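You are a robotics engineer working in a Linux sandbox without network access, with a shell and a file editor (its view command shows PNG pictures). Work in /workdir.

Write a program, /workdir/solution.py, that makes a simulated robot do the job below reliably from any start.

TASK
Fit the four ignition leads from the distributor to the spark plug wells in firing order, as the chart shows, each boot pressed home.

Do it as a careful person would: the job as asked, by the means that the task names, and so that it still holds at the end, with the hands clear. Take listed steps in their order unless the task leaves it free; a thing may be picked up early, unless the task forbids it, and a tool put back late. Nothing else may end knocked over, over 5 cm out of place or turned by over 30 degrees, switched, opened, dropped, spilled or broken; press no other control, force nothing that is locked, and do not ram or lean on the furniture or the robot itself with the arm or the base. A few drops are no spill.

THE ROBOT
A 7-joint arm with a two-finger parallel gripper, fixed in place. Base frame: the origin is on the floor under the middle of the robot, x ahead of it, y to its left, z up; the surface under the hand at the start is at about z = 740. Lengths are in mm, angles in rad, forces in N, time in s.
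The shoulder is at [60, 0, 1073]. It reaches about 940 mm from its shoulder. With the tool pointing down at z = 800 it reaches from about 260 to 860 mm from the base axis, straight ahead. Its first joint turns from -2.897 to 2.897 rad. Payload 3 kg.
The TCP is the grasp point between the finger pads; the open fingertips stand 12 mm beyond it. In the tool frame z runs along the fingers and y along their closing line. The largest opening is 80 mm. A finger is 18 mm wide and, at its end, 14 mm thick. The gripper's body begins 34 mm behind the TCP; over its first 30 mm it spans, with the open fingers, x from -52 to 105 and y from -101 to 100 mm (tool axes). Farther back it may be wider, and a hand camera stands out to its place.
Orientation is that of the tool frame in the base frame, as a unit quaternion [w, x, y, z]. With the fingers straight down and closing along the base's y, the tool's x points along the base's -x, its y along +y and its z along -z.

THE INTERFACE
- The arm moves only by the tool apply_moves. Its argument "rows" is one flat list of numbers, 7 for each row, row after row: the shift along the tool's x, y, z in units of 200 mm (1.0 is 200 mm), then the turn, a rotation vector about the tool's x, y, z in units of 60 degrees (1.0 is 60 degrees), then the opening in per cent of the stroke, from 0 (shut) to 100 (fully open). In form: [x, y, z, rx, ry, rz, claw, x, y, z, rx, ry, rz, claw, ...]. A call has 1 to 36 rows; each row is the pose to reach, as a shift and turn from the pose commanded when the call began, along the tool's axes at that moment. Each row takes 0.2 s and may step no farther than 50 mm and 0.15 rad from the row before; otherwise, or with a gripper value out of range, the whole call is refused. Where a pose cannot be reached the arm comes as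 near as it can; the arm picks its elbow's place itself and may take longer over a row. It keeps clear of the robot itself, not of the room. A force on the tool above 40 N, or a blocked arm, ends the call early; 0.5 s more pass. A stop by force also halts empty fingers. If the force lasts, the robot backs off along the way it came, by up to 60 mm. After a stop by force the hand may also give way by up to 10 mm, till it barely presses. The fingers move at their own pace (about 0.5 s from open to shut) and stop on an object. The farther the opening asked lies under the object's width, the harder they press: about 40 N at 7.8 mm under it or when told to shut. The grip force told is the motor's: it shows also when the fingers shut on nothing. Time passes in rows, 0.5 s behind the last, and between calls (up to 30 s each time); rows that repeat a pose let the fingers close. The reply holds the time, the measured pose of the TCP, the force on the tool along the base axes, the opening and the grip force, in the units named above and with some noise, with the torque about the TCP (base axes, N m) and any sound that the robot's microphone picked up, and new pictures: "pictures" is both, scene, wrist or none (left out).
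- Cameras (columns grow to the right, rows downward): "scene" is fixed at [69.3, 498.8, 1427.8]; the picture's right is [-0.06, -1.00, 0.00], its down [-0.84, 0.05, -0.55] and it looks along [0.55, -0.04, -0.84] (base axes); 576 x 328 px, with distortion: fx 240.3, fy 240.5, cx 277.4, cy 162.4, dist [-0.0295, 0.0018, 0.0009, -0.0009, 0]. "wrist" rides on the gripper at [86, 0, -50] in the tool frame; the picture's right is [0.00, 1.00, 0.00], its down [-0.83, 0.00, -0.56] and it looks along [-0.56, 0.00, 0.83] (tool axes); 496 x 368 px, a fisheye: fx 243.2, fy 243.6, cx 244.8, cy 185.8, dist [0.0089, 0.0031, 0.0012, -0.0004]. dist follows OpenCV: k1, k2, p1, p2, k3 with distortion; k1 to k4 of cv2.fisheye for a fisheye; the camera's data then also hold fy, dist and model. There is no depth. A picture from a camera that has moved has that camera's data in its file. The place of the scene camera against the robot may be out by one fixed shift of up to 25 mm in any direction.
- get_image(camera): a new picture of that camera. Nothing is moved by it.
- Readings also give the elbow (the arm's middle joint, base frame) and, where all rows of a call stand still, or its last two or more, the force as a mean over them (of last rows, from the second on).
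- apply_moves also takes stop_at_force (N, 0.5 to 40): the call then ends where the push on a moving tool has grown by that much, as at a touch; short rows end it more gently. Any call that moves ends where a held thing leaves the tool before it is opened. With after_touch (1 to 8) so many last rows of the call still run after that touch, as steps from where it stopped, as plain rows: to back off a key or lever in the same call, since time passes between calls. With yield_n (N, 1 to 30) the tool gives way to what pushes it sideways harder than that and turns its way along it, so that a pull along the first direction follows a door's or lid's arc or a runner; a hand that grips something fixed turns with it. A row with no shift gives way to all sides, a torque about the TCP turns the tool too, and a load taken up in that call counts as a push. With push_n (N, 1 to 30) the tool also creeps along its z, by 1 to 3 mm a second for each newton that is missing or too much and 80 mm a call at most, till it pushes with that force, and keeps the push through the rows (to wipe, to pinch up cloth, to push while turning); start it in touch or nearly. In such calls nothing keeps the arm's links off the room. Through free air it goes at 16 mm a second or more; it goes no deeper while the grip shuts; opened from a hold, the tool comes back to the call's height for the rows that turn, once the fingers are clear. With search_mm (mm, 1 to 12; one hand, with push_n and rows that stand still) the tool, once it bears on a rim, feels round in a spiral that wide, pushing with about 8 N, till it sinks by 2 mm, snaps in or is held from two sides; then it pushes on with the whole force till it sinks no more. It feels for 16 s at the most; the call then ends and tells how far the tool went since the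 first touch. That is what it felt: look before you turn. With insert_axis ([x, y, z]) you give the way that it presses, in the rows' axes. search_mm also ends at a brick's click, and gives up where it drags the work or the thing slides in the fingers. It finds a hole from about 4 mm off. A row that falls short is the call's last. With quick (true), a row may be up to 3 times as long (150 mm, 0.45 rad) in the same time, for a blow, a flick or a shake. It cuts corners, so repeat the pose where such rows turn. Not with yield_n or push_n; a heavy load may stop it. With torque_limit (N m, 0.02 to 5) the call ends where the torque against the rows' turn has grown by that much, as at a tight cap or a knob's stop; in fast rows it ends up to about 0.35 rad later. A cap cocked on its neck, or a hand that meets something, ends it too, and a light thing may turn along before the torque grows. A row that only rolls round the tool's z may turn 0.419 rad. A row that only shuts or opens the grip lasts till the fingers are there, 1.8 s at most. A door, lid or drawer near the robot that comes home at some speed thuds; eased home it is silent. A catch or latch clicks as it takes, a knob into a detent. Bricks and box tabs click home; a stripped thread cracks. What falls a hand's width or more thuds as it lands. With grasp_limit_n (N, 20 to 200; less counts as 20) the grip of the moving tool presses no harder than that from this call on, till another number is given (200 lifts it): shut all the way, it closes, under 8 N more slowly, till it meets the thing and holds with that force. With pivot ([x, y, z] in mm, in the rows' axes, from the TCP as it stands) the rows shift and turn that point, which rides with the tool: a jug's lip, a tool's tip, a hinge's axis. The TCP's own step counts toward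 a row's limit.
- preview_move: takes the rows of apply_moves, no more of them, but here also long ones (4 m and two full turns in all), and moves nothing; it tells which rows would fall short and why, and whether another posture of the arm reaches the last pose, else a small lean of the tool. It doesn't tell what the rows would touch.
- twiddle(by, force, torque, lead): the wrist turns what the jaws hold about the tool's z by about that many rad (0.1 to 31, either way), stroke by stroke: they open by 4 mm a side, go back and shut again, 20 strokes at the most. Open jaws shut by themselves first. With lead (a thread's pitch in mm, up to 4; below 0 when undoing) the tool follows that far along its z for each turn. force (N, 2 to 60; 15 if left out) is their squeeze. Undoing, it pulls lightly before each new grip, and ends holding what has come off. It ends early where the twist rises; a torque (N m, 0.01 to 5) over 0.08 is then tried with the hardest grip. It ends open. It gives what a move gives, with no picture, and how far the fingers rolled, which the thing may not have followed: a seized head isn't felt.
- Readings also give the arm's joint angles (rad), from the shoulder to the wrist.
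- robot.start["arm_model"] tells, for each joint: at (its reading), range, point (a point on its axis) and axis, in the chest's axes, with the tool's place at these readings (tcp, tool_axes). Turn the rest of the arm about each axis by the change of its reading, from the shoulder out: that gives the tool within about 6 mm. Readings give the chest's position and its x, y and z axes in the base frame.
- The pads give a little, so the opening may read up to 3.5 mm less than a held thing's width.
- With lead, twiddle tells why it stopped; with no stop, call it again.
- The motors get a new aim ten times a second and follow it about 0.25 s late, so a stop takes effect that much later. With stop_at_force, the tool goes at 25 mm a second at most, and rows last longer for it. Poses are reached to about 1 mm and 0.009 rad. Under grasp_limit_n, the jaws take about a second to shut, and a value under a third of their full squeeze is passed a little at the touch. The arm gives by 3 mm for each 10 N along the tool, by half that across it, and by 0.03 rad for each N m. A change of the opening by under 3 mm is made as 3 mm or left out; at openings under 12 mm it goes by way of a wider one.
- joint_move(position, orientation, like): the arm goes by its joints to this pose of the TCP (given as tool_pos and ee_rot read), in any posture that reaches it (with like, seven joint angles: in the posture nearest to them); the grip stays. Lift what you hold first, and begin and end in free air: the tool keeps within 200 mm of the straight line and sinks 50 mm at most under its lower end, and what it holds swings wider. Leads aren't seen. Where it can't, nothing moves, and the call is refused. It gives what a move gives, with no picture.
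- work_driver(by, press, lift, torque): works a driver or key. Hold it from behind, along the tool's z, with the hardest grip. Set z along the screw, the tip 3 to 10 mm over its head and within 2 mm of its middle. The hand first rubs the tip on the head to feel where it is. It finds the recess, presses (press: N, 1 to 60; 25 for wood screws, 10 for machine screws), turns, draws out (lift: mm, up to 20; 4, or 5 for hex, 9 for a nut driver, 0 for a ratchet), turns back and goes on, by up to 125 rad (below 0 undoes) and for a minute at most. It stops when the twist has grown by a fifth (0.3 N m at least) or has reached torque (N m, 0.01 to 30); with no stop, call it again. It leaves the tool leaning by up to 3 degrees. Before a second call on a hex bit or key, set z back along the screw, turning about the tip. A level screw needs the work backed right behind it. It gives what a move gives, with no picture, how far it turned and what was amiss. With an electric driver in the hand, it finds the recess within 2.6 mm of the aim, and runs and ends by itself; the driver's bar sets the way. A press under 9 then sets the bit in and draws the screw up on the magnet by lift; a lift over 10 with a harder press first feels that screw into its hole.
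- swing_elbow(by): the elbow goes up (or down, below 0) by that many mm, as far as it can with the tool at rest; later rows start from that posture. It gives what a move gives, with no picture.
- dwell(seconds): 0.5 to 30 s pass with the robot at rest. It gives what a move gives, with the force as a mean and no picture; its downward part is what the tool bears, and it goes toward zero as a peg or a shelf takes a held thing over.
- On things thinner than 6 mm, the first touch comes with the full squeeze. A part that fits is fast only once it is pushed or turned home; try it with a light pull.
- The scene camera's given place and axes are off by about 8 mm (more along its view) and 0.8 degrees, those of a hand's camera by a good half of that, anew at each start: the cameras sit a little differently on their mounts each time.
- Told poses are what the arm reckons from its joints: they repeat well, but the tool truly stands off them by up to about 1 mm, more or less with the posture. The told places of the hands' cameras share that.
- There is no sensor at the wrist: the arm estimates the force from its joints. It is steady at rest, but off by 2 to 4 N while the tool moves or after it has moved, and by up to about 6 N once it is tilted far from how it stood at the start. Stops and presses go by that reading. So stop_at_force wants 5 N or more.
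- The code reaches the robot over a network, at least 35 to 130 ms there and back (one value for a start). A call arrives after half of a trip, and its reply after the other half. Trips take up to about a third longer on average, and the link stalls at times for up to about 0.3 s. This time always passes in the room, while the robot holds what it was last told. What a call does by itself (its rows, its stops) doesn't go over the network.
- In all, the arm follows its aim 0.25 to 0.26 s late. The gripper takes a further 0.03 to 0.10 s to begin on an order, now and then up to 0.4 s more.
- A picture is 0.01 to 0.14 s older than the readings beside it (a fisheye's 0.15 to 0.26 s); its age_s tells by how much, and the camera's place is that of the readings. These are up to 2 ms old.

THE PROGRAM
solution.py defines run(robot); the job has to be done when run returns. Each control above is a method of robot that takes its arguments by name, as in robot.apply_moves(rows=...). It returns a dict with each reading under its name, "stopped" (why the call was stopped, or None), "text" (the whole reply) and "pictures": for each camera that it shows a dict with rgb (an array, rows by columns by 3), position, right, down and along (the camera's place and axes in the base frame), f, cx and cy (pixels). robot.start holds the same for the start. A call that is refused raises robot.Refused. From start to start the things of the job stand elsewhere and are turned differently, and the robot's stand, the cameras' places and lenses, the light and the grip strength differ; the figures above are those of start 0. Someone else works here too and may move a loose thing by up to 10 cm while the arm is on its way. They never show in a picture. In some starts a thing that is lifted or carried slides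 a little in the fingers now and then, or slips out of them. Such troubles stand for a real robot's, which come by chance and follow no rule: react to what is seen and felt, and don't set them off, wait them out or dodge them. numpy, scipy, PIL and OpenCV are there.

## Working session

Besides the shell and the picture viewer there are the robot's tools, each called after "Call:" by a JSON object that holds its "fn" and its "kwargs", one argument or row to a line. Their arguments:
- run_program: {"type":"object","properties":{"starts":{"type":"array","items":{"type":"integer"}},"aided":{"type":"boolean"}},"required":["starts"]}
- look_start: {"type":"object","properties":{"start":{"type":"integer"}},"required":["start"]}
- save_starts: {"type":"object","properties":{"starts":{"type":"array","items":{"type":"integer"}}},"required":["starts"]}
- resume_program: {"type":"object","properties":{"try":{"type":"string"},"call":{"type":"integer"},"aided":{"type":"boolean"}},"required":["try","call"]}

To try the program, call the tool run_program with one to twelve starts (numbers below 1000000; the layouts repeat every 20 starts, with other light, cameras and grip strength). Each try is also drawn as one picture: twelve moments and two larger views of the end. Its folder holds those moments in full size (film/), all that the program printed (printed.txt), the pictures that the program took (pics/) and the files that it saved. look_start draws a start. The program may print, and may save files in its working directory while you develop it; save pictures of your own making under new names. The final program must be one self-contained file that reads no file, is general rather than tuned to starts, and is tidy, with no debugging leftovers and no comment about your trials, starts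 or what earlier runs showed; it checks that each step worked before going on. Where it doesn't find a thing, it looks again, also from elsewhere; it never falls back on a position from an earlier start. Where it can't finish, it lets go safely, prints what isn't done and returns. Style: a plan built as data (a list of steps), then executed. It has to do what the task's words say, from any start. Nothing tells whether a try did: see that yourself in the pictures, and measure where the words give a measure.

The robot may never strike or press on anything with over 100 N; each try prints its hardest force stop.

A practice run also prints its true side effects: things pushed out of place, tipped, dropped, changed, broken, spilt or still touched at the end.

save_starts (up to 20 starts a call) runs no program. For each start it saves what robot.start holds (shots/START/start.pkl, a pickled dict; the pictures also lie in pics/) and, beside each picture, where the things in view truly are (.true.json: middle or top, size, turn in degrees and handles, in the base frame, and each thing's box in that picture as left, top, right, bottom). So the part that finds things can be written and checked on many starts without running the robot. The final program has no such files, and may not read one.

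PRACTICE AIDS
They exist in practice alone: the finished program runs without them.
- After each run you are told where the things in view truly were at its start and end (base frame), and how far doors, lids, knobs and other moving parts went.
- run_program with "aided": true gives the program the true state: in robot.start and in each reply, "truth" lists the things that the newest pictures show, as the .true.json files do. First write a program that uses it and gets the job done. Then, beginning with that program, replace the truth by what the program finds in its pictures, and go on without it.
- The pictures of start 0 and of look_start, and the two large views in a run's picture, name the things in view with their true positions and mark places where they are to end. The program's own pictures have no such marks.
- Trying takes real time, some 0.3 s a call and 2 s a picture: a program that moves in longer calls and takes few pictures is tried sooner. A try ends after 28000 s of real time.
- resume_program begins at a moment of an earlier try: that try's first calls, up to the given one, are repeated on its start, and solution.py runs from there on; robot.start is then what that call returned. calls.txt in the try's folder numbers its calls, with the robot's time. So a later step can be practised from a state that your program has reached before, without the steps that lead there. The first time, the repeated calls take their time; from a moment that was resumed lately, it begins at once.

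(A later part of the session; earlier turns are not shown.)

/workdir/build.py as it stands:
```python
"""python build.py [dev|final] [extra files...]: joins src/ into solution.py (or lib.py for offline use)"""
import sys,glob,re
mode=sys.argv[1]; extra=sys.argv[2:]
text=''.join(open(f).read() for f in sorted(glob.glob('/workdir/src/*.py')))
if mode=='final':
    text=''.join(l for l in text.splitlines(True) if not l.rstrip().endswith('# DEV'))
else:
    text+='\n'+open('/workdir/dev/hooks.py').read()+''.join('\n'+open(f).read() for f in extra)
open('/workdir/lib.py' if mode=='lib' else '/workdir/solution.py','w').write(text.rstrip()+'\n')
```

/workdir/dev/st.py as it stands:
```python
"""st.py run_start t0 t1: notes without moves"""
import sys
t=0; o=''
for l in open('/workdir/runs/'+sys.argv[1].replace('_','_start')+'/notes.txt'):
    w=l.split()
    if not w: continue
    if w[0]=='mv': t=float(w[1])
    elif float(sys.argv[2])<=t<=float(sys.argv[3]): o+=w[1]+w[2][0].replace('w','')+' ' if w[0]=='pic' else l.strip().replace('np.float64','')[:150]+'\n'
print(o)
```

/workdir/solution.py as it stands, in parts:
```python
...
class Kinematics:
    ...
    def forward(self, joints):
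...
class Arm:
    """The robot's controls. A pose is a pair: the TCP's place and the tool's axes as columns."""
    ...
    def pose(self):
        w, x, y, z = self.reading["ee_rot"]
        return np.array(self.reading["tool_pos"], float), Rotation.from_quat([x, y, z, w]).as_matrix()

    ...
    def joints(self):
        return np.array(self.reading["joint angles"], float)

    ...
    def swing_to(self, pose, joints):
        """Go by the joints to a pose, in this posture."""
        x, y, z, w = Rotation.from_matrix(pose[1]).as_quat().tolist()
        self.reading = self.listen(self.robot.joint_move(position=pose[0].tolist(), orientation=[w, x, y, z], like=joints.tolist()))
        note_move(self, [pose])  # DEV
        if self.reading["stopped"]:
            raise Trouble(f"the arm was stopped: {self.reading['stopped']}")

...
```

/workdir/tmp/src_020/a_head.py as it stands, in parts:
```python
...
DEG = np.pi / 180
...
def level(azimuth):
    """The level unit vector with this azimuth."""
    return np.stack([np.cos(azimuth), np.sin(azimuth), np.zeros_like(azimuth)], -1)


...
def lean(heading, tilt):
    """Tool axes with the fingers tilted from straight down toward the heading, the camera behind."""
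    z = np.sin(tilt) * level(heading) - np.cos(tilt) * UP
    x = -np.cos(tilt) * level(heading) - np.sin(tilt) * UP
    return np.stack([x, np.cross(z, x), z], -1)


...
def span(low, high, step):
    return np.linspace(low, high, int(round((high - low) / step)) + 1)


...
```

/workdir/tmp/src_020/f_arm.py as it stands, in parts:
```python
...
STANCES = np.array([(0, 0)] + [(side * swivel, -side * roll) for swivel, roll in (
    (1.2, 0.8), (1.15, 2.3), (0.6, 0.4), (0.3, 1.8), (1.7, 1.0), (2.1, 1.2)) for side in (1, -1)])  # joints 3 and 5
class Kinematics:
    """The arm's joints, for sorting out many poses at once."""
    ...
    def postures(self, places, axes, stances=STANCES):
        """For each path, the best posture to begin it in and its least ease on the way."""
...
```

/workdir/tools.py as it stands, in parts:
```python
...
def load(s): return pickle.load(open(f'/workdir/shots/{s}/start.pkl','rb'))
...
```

```bash
cd /workdir/dev && cat > t36.py <<'EOF'
from common import *
K=Kinematics(tools.load(3)); print(K.mast)
for z in (1115,1160,1205,1250):
    o=[]
    for r in (400,440,480,520,560):
        b=span(-70,100,10)*DEG; pl=np.column_stack([(K.shoulder+r*level(b))[:,:2],np.full(len(b),z)]); ax=lean(b,0)
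        q,e=K.postures(pl[:,None],ax[:,None],STANCES[:1]); o.append(f'{r}: q2 {q[0,1]:.2f} ease {e.min():.2f}')
    print(z,' | '.join(o))
EOF
python t36.py; cd ..; for d in runs/019_start* runs/020_start*; do grep "move cost\|hang" $d/notes.txt | awk '/move cost/{a=$5;c=$3} /hang/{gsub(/[][]/," "); printf "%s/%d:%d,%d,%d ", a,c,$3,$4,$5}'; done; echo
```

```text
[-157.  150.]
1115 400: q2 -0.49 ease 0.40 | 440: q2 -0.36 ease 0.50 | 480: q2 -0.23 ease 0.50 | 520: q2 -0.11 ease 0.50 | 560: q2 0.01 ease 0.50
1160 400: q2 -0.50 ease 0.37 | 440: q2 -0.38 ease 0.50 | 480: q2 -0.25 ease 0.50 | 520: q2 -0.13 ease 0.50 | 560: q2 -0.01 ease 0.50
1205 400: q2 -0.50 ease 0.37 | 440: q2 -0.38 ease 0.50 | 480: q2 -0.26 ease 0.50 | 520: q2 -0.13 ease 0.50 | 560: q2 -0.01 ease 0.50
1250 400: q2 -0.49 ease 0.40 | 440: q2 -0.37 ease 0.50 | 480: q2 -0.24 ease 0.50 | 520: q2 -0.12 ease 0.50 | 560: q2 0.01 ease 0.50
110/40:79,-28,-207 40/12:376,328,847 40/12:376,329,853 40/12:368,333,854 40/12:375,327,848 40/12:377,330,847 40/12:377,330,847 40/12:377,331,818 45/6:444,280,847 45/6:443,279,848 45/6:449,271,847 45/6:445,280,847 45/6:442,279,847 45/6:447,281,847 45/6:442,280,847 45/6:443,279,847 45/6:449,282,848 45/6:444,279,847 45/6:443,278,817 50/8:435,475,845 40/3:260,444,848 40/3:260,443,848 40/3:253,450,848 40/3:261,446,819 50/22:436,419,861 50/22:437,419,860 50/22:436,412,862 50/22:435,418,846 40/13:317,386,848 40/13:316,386,848 40/13:310,393,847 40/13:318,388,818 40/13:318,389,818 40/19:468,441,861 40/19:468,441,861 40/19:462,437,861 -70/23:549,-116,819 -70/23:549,-116,819 50/10:496,-300,752 40/6:560,-116,819 50/56:567,-81,844 50/29:654,-10,861 50/29:655,-10,860 50/29:651,-16,858 50/29:655,-11,861 50/29:655,-10,861 50/29:656,-12,860 50/29:654,-11,861 50/29:653,-10,861 50/29:656,-12,860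 50/29:658,-13,860 50/29:653,-10,861 50/29:652,-10,860 50/29:649,-16,860 50/29:654,-11,861 90/38:33,-69,-232 50/15:545,12,843 50/21:695,-15,845 50/21:695,-15,845 50/21:695,-15,845 50/21:695,-15,845 50/21:695,-15,845 50/3:696,-15,846 50/3:696,-15,846 50/3:696,-14,845 50/3:695,-15,845 50/3:696,-15,845 50/3:696,-15,846 50/3:695,-16,846 50/3:695,-15,845 50/3:695,-15,845 50/3:695,-15,845 45/12:409,435,845 45/12:410,436,847 45/12:402,442,847 45/12:410,438,818 50/5:442,552,860 50/5:442,552,859 50/5:441,546,860 -70/23:478,382,845 -70/23:478,382,850 -70/23:478,392,850 -70/23:476,382,850 -70/23:480,382,850 -70/23:475,383,820 50/12:560,175,751 45/10:467,376,846 45/10:467,376,851 45/10:460,383,851 45/10:468,379,822 50/16:470,580,859 50/16:469,580,860 50/16:470,573,860 50/16:472,580,860 50/16:439,530,1113 90/38:80,-14,-234 -70/5:292,552,846 -70/5:293,553,818 90/38:38,-76,-232 45/16:351,493,846 45/16:350,492,847 45/16:344,499,847 45/16:352,495,818 50/17:524,212,750 45/143:354,492,846 45/143:354,495,819 45/143:354,495,819 45/143:354,493,817 40/23:555,181,751 -70/15:350,496,846 -70/15:351,496,847 -70/15:353,486,847 -70/15:348,494,847 -70/15:352,496,818 40/48:504,549,860 40/48:503,550,860 40/48:506,549,860 40/48:506,549,860 50/17:524,212,750 45/12:481,434,820 50/10:513,551,861 -70/27:550,380,849 -70/27:550,380,849 -70/27:552,389,847 -70/27:549,380,847 40/52:573,414,1115 110/40:62,-46,-286 90/68:83,-54,-257 50/27:205,629,752 40/3:364,551,848 40/3:364,551,848 40/3:358,559,847 40/3:365,552,847 40/3:364,552,847 40/12:366,548,847 40/12:366,548,847 40/12:357,553,846 40/12:366,550,846 40/12:367,551,817 50/27:597,211,752 -70/6:363,551,847 90/38:-2,71,-260 90/17:176,629,758 40/9:349,443,819 50/4:371,553,845 -70/14:408,385,847 -70/14:407,385,847 -70/14:405,394,847 -70/14:406,385,818 50/14:562,139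,752 45/77:534,154,758 -90/82:31,21,-226 -90/12:560,74,748 40/5:408,386,819 40/8:406,583,861 40/8:405,583,861 40/8:405,576,860 40/8:405,583,861 40/8:405,583,861 40/8:405,583,861 50/20:49,613,752 -70/32:224,562,819 90/38:65,-57,-255 45/80:282,493,818 45/80:282,493,818 40/16:430,549,846 40/16:430,549,846 40/16:430,549,845 40/16:430,548,845 40/8:561,16,847 40/8:560,16,820 50/4:656,75,844 45/6:562,-65,846 45/6:560,-64,818 50/4:692,79,844 90/38:76,-39,-244 45/8:546,179,818 50/17:652,40,844 90/49:73,-48,-245 45/10:548,100,816 50/11:692,39,844 90/38:67,-71,-183 40/9:386,339,848 40/9:387,339,849 40/9:388,329,849 40/9:384,338,849 40/9:384,338,848 40/9:383,338,848 40/9:383,337,819 45/6:443,281,848 45/6:443,281,849 45/6:448,273,849 45/6:445,282,849 45/6:442,280,819 -75/44:427,480,860 -75/44:427,480,860 -75/44:423,474,860 -75/44:427,480,860 -75/44:427,480,860 -75/44:427,480,860 -75/44:427,480,861 -70/5:257,447,848 -70/5:257,446,848 -70/5:264,440,847 -70/5:259,448,818 90/38:59,-63,-251 45/73:318,386,848 45/73:318,385,848 45/73:310,391,848 45/73:319,388,848 45/73:319,388,847 45/73:319,389,847 45/73:318,388,818 45/73:318,388,818 30/114:367,372,1114 -75/60:467,444,861 -75/60:466,445,861 -75/60:470,451,861 -75/60:466,445,861 -75/60:466,445,861 -75/60:466,445,861 -75/60:467,445,845 40/9:409,-315,847 40/9:409,-316,847 40/9:399,-317,847 40/9:408,-314,847 40/9:408,-314,847 40/9:408,-314,847 40/9:407,-313,818 40/11:398,-305,847 40/11:397,-304,847 40/11:401,-296,847 40/11:401,-306,846 40/11:401,-306,846 40/11:401,-305,817 60/62:518,-341,861 60/62:518,-341,860 60/62:511,-341,858 60/62:519,-341,861 60/62:519,-341,861 60/62:518,-342,860 60/62:519,-343,861 60/62:519,-345,860 60/62:519,-345,860 60/62:519,-347,859 45/5:351,-373,847 45/5:350,-372,847 45/5:342,-375,847 45/5:350,-371,818 50/6:547,-363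,860 50/6:546,-364,859 50/6:539,-364,860 -80/39:523,-184,847 -80/39:523,-185,848 -80/39:514,-180,847 -80/39:523,-182,847 -80/39:522,-186,847 -80/39:522,-186,846 -80/39:522,-186,846 -80/39:522,-186,846 -80/39:523,-186,846 -80/39:523,-186,846 -80/39:523,-186,846 -80/39:523,-186,846 -80/39:513,-184,846 -80/39:523,-186,846 -80/39:523,-186,846 -80/39:523,-186,846 -80/39:523,-186,846 -80/39:523,-185,851 -80/39:523,-185,851 -80/39:523,-186,846 -80/39:523,-185,851 -80/39:522,-187,847 -80/39:508,-202,847 -80/39:517,-204,847 45/3:515,-187,848 45/3:515,-187,849 45/3:522,-180,848 45/3:516,-188,848 45/3:517,-189,847 45/3:517,-188,818 30/175:491,-369,860 30/175:491,-369,860 30/175:484,-370,860 30/175:490,-368,845 90/38:58,-61,-251 45/10:458,-245,846 45/10:457,-245,846 45/10:464,-239,846 45/10:460,-246,817 50/12:517,-391,844 45/12:410,506,847 45/12:411,507,848 45/12:404,513,847 45/12:412,507,847 45/12:411,508,847 50/11:447,621,859 50/11:446,622,859 50/11:446,614,858 50/11:449,621,858 -90/94:112,-2,-79 -90/47:-88,94,-235 45/34:480,451,847 45/34:479,451,848 45/34:478,441,848 45/34:482,450,848 45/34:478,452,847 45/34:483,449,848 45/34:481,453,847 45/34:478,451,847 45/34:483,452,848 45/34:476,452,847 45/34:478,451,818 50/11:508,267,751 45/9:470,446,848 50/33:475,648,859 50/33:475,648,859 50/33:471,643,859 50/33:408,552,1113 -70/4:294,622,817 50/19:474,590,860 50/19:474,590,860 50/19:469,586,860 90/53:-10,0,-6 40/17:351,564,847 40/17:352,566,819 50/24:498,623,860 50/24:499,623,860 50/24:495,617,859 90/53:-9,0,-6 50/12:483,586,860 50/12:482,586,860 50/12:479,580,859 50/12:483,586,861 -70/23:514,416,847 -70/23:515,416,848 -70/23:516,426,848 40/46:510,614,861 40/46:510,613,860 40/46:507,607,861 -70/6:328,588,847 -70/6:329,588,847 -70/6:333,580,847 -70/6:327,587,847 50/17:511,558,860 50/17:511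,557,860 50/17:508,551,858 50/17:510,558,856 90/87:-31,21,-225 90/15:579,230,753 90/89:-31,0,-225 90/82:-28,-6,-223 90/7:580,230,747 55/84:5,-8,-261 55/9:597,248,748 90/82:-32,-6,-220 90/10:557,219,748 -90/85:31,6,-228 -90/14:615,266,754 110/86:-49,-2,-196 110/9:580,230,754 -90/82:35,7,-225 -90/8:561,248,748 90/86:-33,-8,-226 90/85:-33,-7,-226 -70/83:11,7,-248 -70/11:597,248,748 90/85:-32,-6,-226 -90/82:20,7,-222 -90/11:581,222,748 -90/85:29,5,-231 90/85:-33,-7,-228 70/83:-12,-7,-245 70/11:598,212,747 -90/85:30,5,-230 -90/85:32,5,-229 -90/85:27,6,-226 90/82:-39,-6,-225 90/8:580,230,748 90/85:580,229,760 -90/85:4,7,-203 -90/85:32,5,-227 -90/85:31,5,-230 -90/85:32,5,-228 90/82:-30,-5,-223 90/82:-34,-6,-225 90/7:580,230,747 45/12:444,401,818 50/5:477,518,861 50/5:478,517,860 50/5:477,511,859 45/21:516,345,847 45/21:516,345,846 45/21:512,336,846 -70/22:514,347,818 -70/22:514,347,818 -70/22:514,347,818 50/42:505,489,845 -70/13:385,460,847 -70/13:384,460,848 -70/13:390,452,847 -70/13:387,460,818 40/19:538,512,861 40/19:538,511,861 40/19:532,508,862 45/12:408,435,847 45/12:408,435,847 45/12:402,442,848 45/12:409,436,848 45/12:409,436,848 45/12:410,437,819 -70/23:476,382,817 50/11:472,580,860 50/11:473,580,860 50/11:469,574,860 -70/4:293,554,847 -70/4:293,553,818 90/38:34,-75,-227 40/25:352,495,818 40/20:503,547,860 90/38:63,-44,-253 45/17:316,529,819 90/38:80,-12,-231 45/22:410,436,817 45/9:477,385,846 45/9:476,384,847 45/9:477,375,846 50/12:468,582,844 -70/6:291,553,846 -70/6:292,554,847 -70/6:296,545,848 -70/6:290,552,848 -70/6:289,552,848 -70/6:294,555,818 90/38:39,-78,-231 45/22:351,493,847 45/22:351,494,849 45/22:344,500,849 45/22:352,495,849 45/22:352,495,849 45/22:352,495,820 45/22:351,496,820 45/22:351,494,818 60/82:374,491,872 -75/147:502,548,858 -75/147:501,549,859 -75/147:505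,554,858 -75/147:500,549,858 46/22:482,434,818 -70/28:549,380,847 -70/28:549,381,847 -70/28:555,388,847 -70/28:551,380,847 50/39:509,422,1114 50/39:472,424,1114 50/39:487,493,1114 50/39:488,353,1114 50/39:565,422,1114 50/31:535,586,844 40/26:546,523,860 40/26:547,523,859 40/26:544,517,859 110/40:62,-47,-285 40/9:350,444,848 40/9:350,444,847 40/9:353,435,848 50/4:368,555,844 45/5:408,386,847 45/5:408,386,847 45/5:412,377,848 45/5:410,387,847 45/5:407,386,847 45/5:407,385,817 50/9:404,582,861 50/9:404,582,860 50/9:405,575,861 50/9:405,582,861 50/9:405,582,861 50/9:405,581,860 -70/3:222,551,849 -70/3:222,551,848 -70/3:229,544,848 -70/3:220,550,847 -70/3:223,552,846 -70/3:223,551,847 40/31:404,525,861 40/31:404,525,860 40/31:403,518,860 90/38:67,-56,-255 40/18:281,493,818 40/8:386,338,847 40/8:385,338,848 40/8:388,328,847 40/8:384,337,847 40/8:384,337,847 40/8:384,336,818 50/2:406,448,844 45/5:443,279,817 40/3:260,446,817 40/44:436,419,859 40/44:435,419,860 40/44:435,412,859 40/44:434,418,859 40/44:434,419,859 40/44:434,419,859 40/44:435,420,859 40/44:434,420,859 40/44:434,420,859 40/44:434,420,859 40/44:433,419,859 40/44:431,419,859 40/44:431,412,859 40/44:431,419,859 40/44:433,419,859 40/44:435,420,859 40/44:435,420,859 40/44:435,420,859 40/44:436,420,859 40/44:441,420,859 40/44:444,421,858 40/44:430,419,859 40/44:435,413,859 40/44:431,419,859 40/25:436,419,860 -70/20:315,390,846 -70/20:315,389,846 -70/20:321,382,845 -70/20:316,390,845 -70/20:317,391,816 40/34:467,442,860 40/34:467,442,860 40/22:463,446,843 90/38:70,-5,-220 90/38:75,-13,-258 90/25:569,0,757 40/6:406,-310,847 40/6:407,-311,849 40/6:397,-312,849 40/6:406,-309,849 40/6:405,-311,849 40/6:407,-312,849 40/6:405,-308,820 40/6:404,-308,820 45/36:341,-367,847 45/36:340,-367,847 45/36:340,-358,847 45/36:343,-367,818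 -50/87:372,-371,836 45/6:351,-373,847 45/6:350,-372,819 50/5:546,-364,860 50/5:546,-364,860 50/5:540,-365,861 50/5:546,-365,861 50/5:547,-365,861 50/5:547,-364,861 50/5:545,-365,861 50/5:547,-365,861 50/5:547,-365,861 50/5:545,-365,861 90/38:60,-63,-250 40/8:513,-190,847 40/8:515,-190,820 60/17:489,-363,844 90/38:70,-20,-215 45/126:459,-244,847 45/126:459,-244,846 45/126:468,-240,846 50/14:514,-394,845 45/12:409,507,817 50/11:402,560,1114 90/49:80,-53,-256 45/16:479,454,847 45/16:479,454,846 45/16:477,444,847 -140/47:-24,19,-324 40/21:475,595,860 40/21:474,595,860 40/21:471,589,859 -90/48:-85,87,-237 40/15:350,567,818 50/17:498,624,860 50/17:499,624,859 50/17:494,618,859 50/17:498,624,860 50/17:498,624,859 -70/24:514,417,846 -70/24:515,417,847 -70/24:515,427,847 90/38:82,-47,-255 45/3:329,588,818 40/16:511,559,860 90/71:-9,0,-6 45/18:387,529,847 45/18:387,529,848 45/18:381,537,847 45/18:388,531,847 45/18:388,531,847 45/18:389,531,847 45/18:389,532,847 50/19:537,584,860 50/19:538,584,858 50/19:532,578,861 46/22:445,399,819 50/4:478,518,861 50/4:479,518,860 50/4:477,511,860 50/4:477,518,860 50/4:477,518,860 45/12:513,347,818 -70/5:328,518,819 40/26:512,489,861 40/26:512,489,860 40/26:512,482,860 40/26:512,489,861 40/26:512,489,861 -70/24:385,460,847 -70/24:386,460,818 50/18:535,516,860 40/9:421,373,846 40/9:421,374,846 40/9:424,364,847 40/9:419,372,818 -70/19:480,313,847 -70/19:481,313,848 -70/19:479,322,847 -70/19:478,313,818 40/9:475,511,860 40/9:475,511,860 40/9:476,505,861 40/9:476,511,861 40/9:475,510,861 45/40:616,164,756 45/3:292,477,849 45/3:292,477,821 50/22:469,454,845 45/10:351,423,819 40/9:457,338,847 40/9:457,338,847 40/9:460,329,849 40/9:456,337,820 50/2:476,448,844 40/5:515,280,847 40/5:513,279,820 50/4:506,476,860 50/4:506,476,860 50/4:505,469,857 50/4:506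,476,860 -70/5:327,446,847 -70/5:326,446,848 -70/5:334,440,848 50/20:505,419,843 90/85:26,2,-227 90/82:35,0,-223 90/5:581,84,747 90/82:8,-4,-214 90/5:581,84,747 -90/82:-15,-4,-218 -90/8:598,66,747 90/36:77,38,-236 45/18:386,388,846 45/18:387,389,847 45/18:378,393,847 45/18:385,386,847 45/18:388,389,847 45/18:383,384,847 45/18:387,389,846 45/18:387,390,847 45/18:388,387,847 45/18:386,388,846 45/18:386,388,846 45/18:388,389,817 40/17:159,506,751 90/38:71,17,-240 90/38:71,12,-236 45/27:388,387,847 45/27:389,389,819 -40/74:534,447,860 -90/38:-98,48,-225 -110/55:10,0,-3 70/55:-8,0,-4 70/11:581,84,749 -125/41:-74,47,-259 70/55:-5,0,-9 -80/19:326,447,846 -80/19:326,447,851 -80/19:332,440,852 -80/19:327,448,852 -80/19:327,447,819 50/15:132,523,751 90/38:98,52,-194 70/40:104,58,-158 45/10:336,458,846 45/10:336,459,848 45/10:344,452,847 45/10:335,456,848 45/10:335,456,847 45/10:335,456,818 60/13:159,506,751 -70/40:-103,-61,-157 90/38:105,54,-191 45/4:336,458,847 45/4:336,459,848 45/4:344,453,848 45/4:335,456,848 45/4:335,456,847 45/4:335,456,818 -70/40:338,436,848 -70/40:337,435,848 -70/40:345,429,847 -70/40:339,437,847 -70/40:340,437,847 -70/40:336,435,848 -70/40:339,437,817 50/4:371,553,861 50/4:371,553,860 50/4:371,546,861 -70/12:410,385,849 -70/12:410,385,848 -70/12:408,395,848 -70/12:408,384,847 -70/12:412,386,847 -70/12:408,385,817 -70/12:408,385,817 -70/12:409,385,820 50/3:400,583,861 50/3:400,583,861 50/3:402,576,861 50/3:401,582,861 50/3:401,582,861 -90/84:105,-4,-57 90/38:82,-47,-253 40/24:406,527,861 40/24:405,527,860 40/24:406,520,860 90/38:66,-62,-243 40/24:282,492,847 40/24:282,492,847 40/24:274,498,846 40/24:283,494,817 40/26:432,549,861 40/26:431,549,861 40/26:428,543,860 40/26:433,548,860 40/26:432,548,860 40/26:432,548,861 40/26:433,548,860 
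```

```bash
cd /workdir && grep -n " 624\.[0-9]\| 637\.[0-9]" runs/020_start59/calls.txt | head; cat > dev/x_ref.py <<'EOF'
def run(robot):
    arm=Arm(robot); arm.opening=0; K=arm.kinematics
    def go(q):
        q=np.array(q,float); p,a,_,_=K.forward(q[None]); t=arm.reading['t']
        try: arm.swing_to((p[0],a[0]),q); print('ok',q.round(2),arm.joints.round(2),arm.pose[0].round(),round(arm.reading['t']-t,1))
        except robot.Refused as r: print('REF',q.round(2),p[0].round(),r)
    print(arm.joints)
    go([-1.18,0.13,1.41,2.17,-0.15,1.52,0.06])
    b=0.12
    go([b-2.2,0.02,2.2,1.55,0,1.55,0])
    go([b-1.1,0.02,1.1,1.55,0,1.55,0])
    go([b,0.02,0,1.55,0,1.55,0])
    go([b+1.1,0.02,-1.1,1.55,0,1.55,0])
    go([b,-0.45,0,2.05,0,1.55,0])
EOF
python build.py dev && cat dev/x_ref.py >> solution.py
```

```text
283:283 624.4 s joint_move
290:290 637.2 s joint_move
```

Call:
{"fn": "resume_program", "kwargs": {
  "try": "020_start59",
  "call": 283,
  "aided": true
}}

```text
start 59: the program crashed; ended at 625 s after 0 calls; force stops 0; side effects: ht lead c boot is still touched; picture: runs/021_start59/film.png
truly, at the start (base frame, mm): ignition lead middle [155.0, 754.0, 744.0]; spark plug boot middle [40.0, 749.0, 749.0], turned -76.0 degrees; distributor boot middle [57.0, 706.0, 748.0], turned -76.0 degrees; ignition lead middle [212.0, 684.0, 744.0]; spark plug boot middle [105.0, 662.0, 749.0], turned -76.0 degrees; distributor boot middle [122.0, 619.0, 748.0], turned -76.0 degrees; ignition lead middle [486.0, 297.0, 750.0]; spark plug boot middle [380.0, 278.0, 753.0], turned 92.0 degrees; distributor boot middle [395.0, 241.0, 748.0], turned 127.0 degrees; ignition lead middle [535.0, 262.0, 746.0]; spark plug boot middle [496.0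, 152.0, 749.0], turned -8.0 degrees; distributor boot middle [553.0, 155.0, 748.0], turned -6.0 degrees
truly, at the end (base frame, mm): ignition lead middle [391.0, 476.0, 927.0]; spark plug boot middle [402.0, 383.0, 813.0], turned 106.0 degrees; distributor boot middle [398.0, 582.0, 846.0], turned 108.0 degrees; ignition lead middle [335.0, 495.0, 925.0]; spark plug boot middle [344.0, 441.0, 813.0], turned -50.0 degrees; distributor boot middle [370.0, 554.0, 846.0], turned -51.0 degrees; ignition lead middle [578.0, 56.0, 1105.0]; spark plug boot middle [457.0, 50.0, 1198.0], turned -82.0 degrees; distributor boot middle [550.0, 4.0, 958.0], turned 0.0 degrees; ignition lead middle [509.0, 279.0, 744.0]; spark plug boot middle [494.0, 165.0, 750.0], turned 4.0 degrees; distributor boot middle [542.0, 175.0, 748.0], turned 5.0 degrees
Traceback (most recent call last):
  File "solution.py", line 2210, in run
    arm=Arm(robot); arm.opening=0; K=arm.kinematics
  File "solution.py", line 1014, in __init__
    self.kinematics = Kinematics(robot.start)
                      ~~~~~~~~~~^^^^^^^^^^^^^
  File "solution.py", line 926, in __init__
    self.mast = np.array([-157, 150 * np.sign(start["pictures"]["scene"]["position"][1])])
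                                              ~~~~~~~~~~~~~~~~~^^^^^^^^^
KeyError: 'scene'
```

```bash
cd /workdir && sed -i 's/^    arm=Arm(robot); arm.opening=0/    robot.start["pictures"]=robot.get_image(camera="scene")["pictures"]\n    arm=Arm(robot); arm.opening=0/' dev/x_ref.py && python build.py dev && cat dev/x_ref.py >> solution.py
```

```text
(no output)
```

Call:
{"fn": "resume_program", "kwargs": {
  "try": "020_start59",
  "call": 283,
  "aided": true
}}

```text
start 59: the program ran to its end; ended at 636 s after 7 calls; force stops 0; side effects: ht lead c boot is still touched; picture: runs/022_start59/film.png
truly, at the start (base frame, mm): ignition lead middle [155.0, 754.0, 744.0]; spark plug boot middle [40.0, 749.0, 749.0], turned -76.0 degrees; distributor boot middle [57.0, 706.0, 748.0], turned -76.0 degrees; ignition lead middle [212.0, 684.0, 744.0]; spark plug boot middle [105.0, 662.0, 749.0], turned -76.0 degrees; distributor boot middle [122.0, 619.0, 748.0], turned -76.0 degrees; ignition lead middle [486.0, 297.0, 750.0]; spark plug boot middle [380.0, 278.0, 753.0], turned 92.0 degrees; distributor boot middle [395.0, 241.0, 748.0], turned 127.0 degrees; ignition lead middle [535.0, 262.0, 746.0]; spark plug boot middle [496.0, 152.0, 749.0], turned -8.0 degrees; distributor boot middle [553.0, 155.0, 748.0], turned -6.0 degrees
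truly, at the end (base frame, mm): ignition lead middle [391.0, 476.0, 927.0]; spark plug boot middle [402.0, 383.0, 813.0], turned 106.0 degrees; distributor boot middle [398.0, 582.0, 846.0], turned 108.0 degrees; ignition lead middle [335.0, 495.0, 925.0]; spark plug boot middle [344.0, 441.0, 813.0], turned -50.0 degrees; distributor boot middle [370.0, 554.0, 846.0], turned -51.0 degrees; ignition lead middle [575.0, 46.0, 1169.0]; spark plug boot middle [452.0, 47.0, 1249.0], turned -83.0 degrees; distributor boot middle [535.0, 10.0, 1028.0], turned -24.0 degrees; ignition lead middle [509.0, 279.0, 744.0]; spark plug boot middle [494.0, 165.0, 750.0], turned 4.0 degrees; distributor boot middle [542.0, 175.0, 748.0], turned 5.0 degrees
[-1.815  0.81   2.311  2.15  -0.567  1.606  0.515]
REF [-1.18  0.13  1.41  2.17 -0.15  1.52  0.06] [ 468.   72. 1008.] it found no way there; nothing moved
ok [-2.08  0.02  2.2   1.55  0.    1.55  0.  ] [-2.    0.02  2.12  1.55 -0.    1.55  0.01] [ 616.   64. 1282.] 2.1
ok [-0.98  0.02  1.1   1.55  0.    1.55  0.  ] [-0.98  0.03  1.1   1.54 -0.01  1.56  0.  ] [ 620.   64. 1271.] 2.4
ok [0.12 0.02 0.   1.55 0.   1.55 0.  ] [-0.43  0.02  0.56  1.55 -0.01  1.55  0.01] [ 621.   67. 1265.] 2.5
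ok [ 1.22  0.02 -1.1   1.55  0.    1.55  0.  ] [ 0.47  0.02 -0.34  1.54 -0.01  1.56  0.01] [ 619.   71. 1271.] 3.3
ok [ 0.12 -0.45  0.    2.05  0.    1.55  0.  ] [ 0.12 -0.45  0.    2.05  0.    1.54  0.  ] [ 466.   49. 1257.] 1.6
```

```bash
cd /workdir && python build.py dev && python dev/st.py 020_57 1237 1352 | cut -c1-170 | grep -v found; python dev/st.py 020_48 523 810 | cut -c1-170 | grep -v found | awk '/try/{n++; if(n>9&&n<25) next} {print}'; python dev/st.py 020_48 1024 1180 | cut -c1-170 | grep -v found
```

```text
STEP seat the fourth lead's distributor boot 0 1237.20
free [(0.7), (0.11)] [-77.  -7.   1.] True
truth free est-true [ 0.03  0.64 -0.56] tilt 1.38 2 yaw 134.00
options 431 5.39 466 0.00
move cost 29.66 alpha 50 [13.3  0.  13.7] [-78, -9, 35] h16 t[2, -50] -> [22, 139, 46] h112 t[0, -50] q [-0.81  0.72  2.    2.17 -0.66  1.37  0.4 ]
142 143s 144 truth held est-true [10.3 -3.9 -0.6] tilt 0.28 4 yaw -132.00
try [ 1.12  0.16 -9.4 ]
press [-0.41  1.01  0.6 ] 7 [-5.8 -4.  24.7]
press [-1.42  0.56 -2.28] 7 [-3.   1.6 28. ]
TROUBLE the boot is not home yet
145 146s STEP seat the fourth lead's distributor boot 1 1352.00

STEP seat the third lead's distributor boot 0 523.40
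free [(0.75)] [-76.   9.   1.] True
truth free est-true [ 1.48  0.54 -0.65] tilt 4.67 5 yaw -29.00
options 429 1.67 486 11.05
move cost 44.79 alpha 40 [10.7  0.  15.8] [-78, 8, 35] h9 t[3, -36] -> [21, 99, 45] h143 t[0, -40] q [-0.75  0.75  2.06  2.23 -0.66  1.38  0.66]
65 66s 67 truth held est-true [ 0.7   0.88 -0.99] tilt 0.20 5 yaw 108.00
try [-0.86 -0.29  0.06]
try [ 1.4   0.02 -1.42]
try [1.94 7.21 0.15]
try [ 2.16 -0.9  -3.75]
try [ 2.08 -0.82 -2.8 ]
try [ 4.09  0.54 -0.05]
try [ 1.4  -0.77 -2.81]
try [ 1.6  -0.96 -4.19]
try [ 1.74 -1.94 -1.85]
68 69s STEP seat the third lead's distributor boot 1 707.40
free [(0.76)] [-117.   44.    2.] True
truth free est-true [ 2.36  0.37 -1.48] tilt 69.95 70 yaw 3.00
options 46 132.77 481 5.58
move cost 186.76 alpha -75 [-16.5   0.   12. ] [-88, 37, 21] h72 t[-7, 5] -> [26, 102, 45] h-60 t[0, 75] q [ 1.06 -0.09 -0.    2.06 -0.    1.17 -0.98]
76 77s 78 truth held est-true [-12.8   3.2   3.3] tilt 0.22 43 yaw -103.00
try [ 0.51 -0.09 -8.64]
press [ 2.84  0.97 -2.24] 5 [ 5.4  2.2 22.1]
TROUBLE the boot is not home yet
79 80s STEP seat the third lead's distributor boot 2 803.50
81 
STEP seat the fourth lead's distributor boot 0 1024.00
free [(0.69), (0.27), (0.23), (0.1), (0.18)] [ 6. -7.  1.] True
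truth free est-true [ 1.07  0.25 -0.83] tilt 2.02 2 yaw -55.00
options 411 12.53 439 2.41
move cost 34.13 alpha 40 [ 6.6  0.  19.2] [6, -13, 35] h8 t[1, -38] -> [27, 138, 45] h90 t[0, -40] q [-1.05  0.82  2.18  2.34 -0.66  1.4   0.52]
110 111s 112 truth held est-true [-3.   1.3 13.6] tilt 0.59 15 yaw 32.00
try [ 0.  -0.1 14.4]
try [-1.7 -0.1 13.4]
try [-2.75  6.69  5.4 ]
try [-2.37  0.16  4.84]
press [-0.8   2.77  0.82] 7 [-3.4  4.2 26.5]
press [-2.24  2.96 -2.77] 7 [-3.9  6.3 30.1]
press [-0.95 -0.69 -2.1 ] 7 [-5.8 -9.  22.6]
press [-0.28 -0.65 -2.2 ] 7 [-5.2 -5.6 20.4]
press [-0.66 -0.5  -2.27] 7 [-6.3 -3.8 19.5]
```

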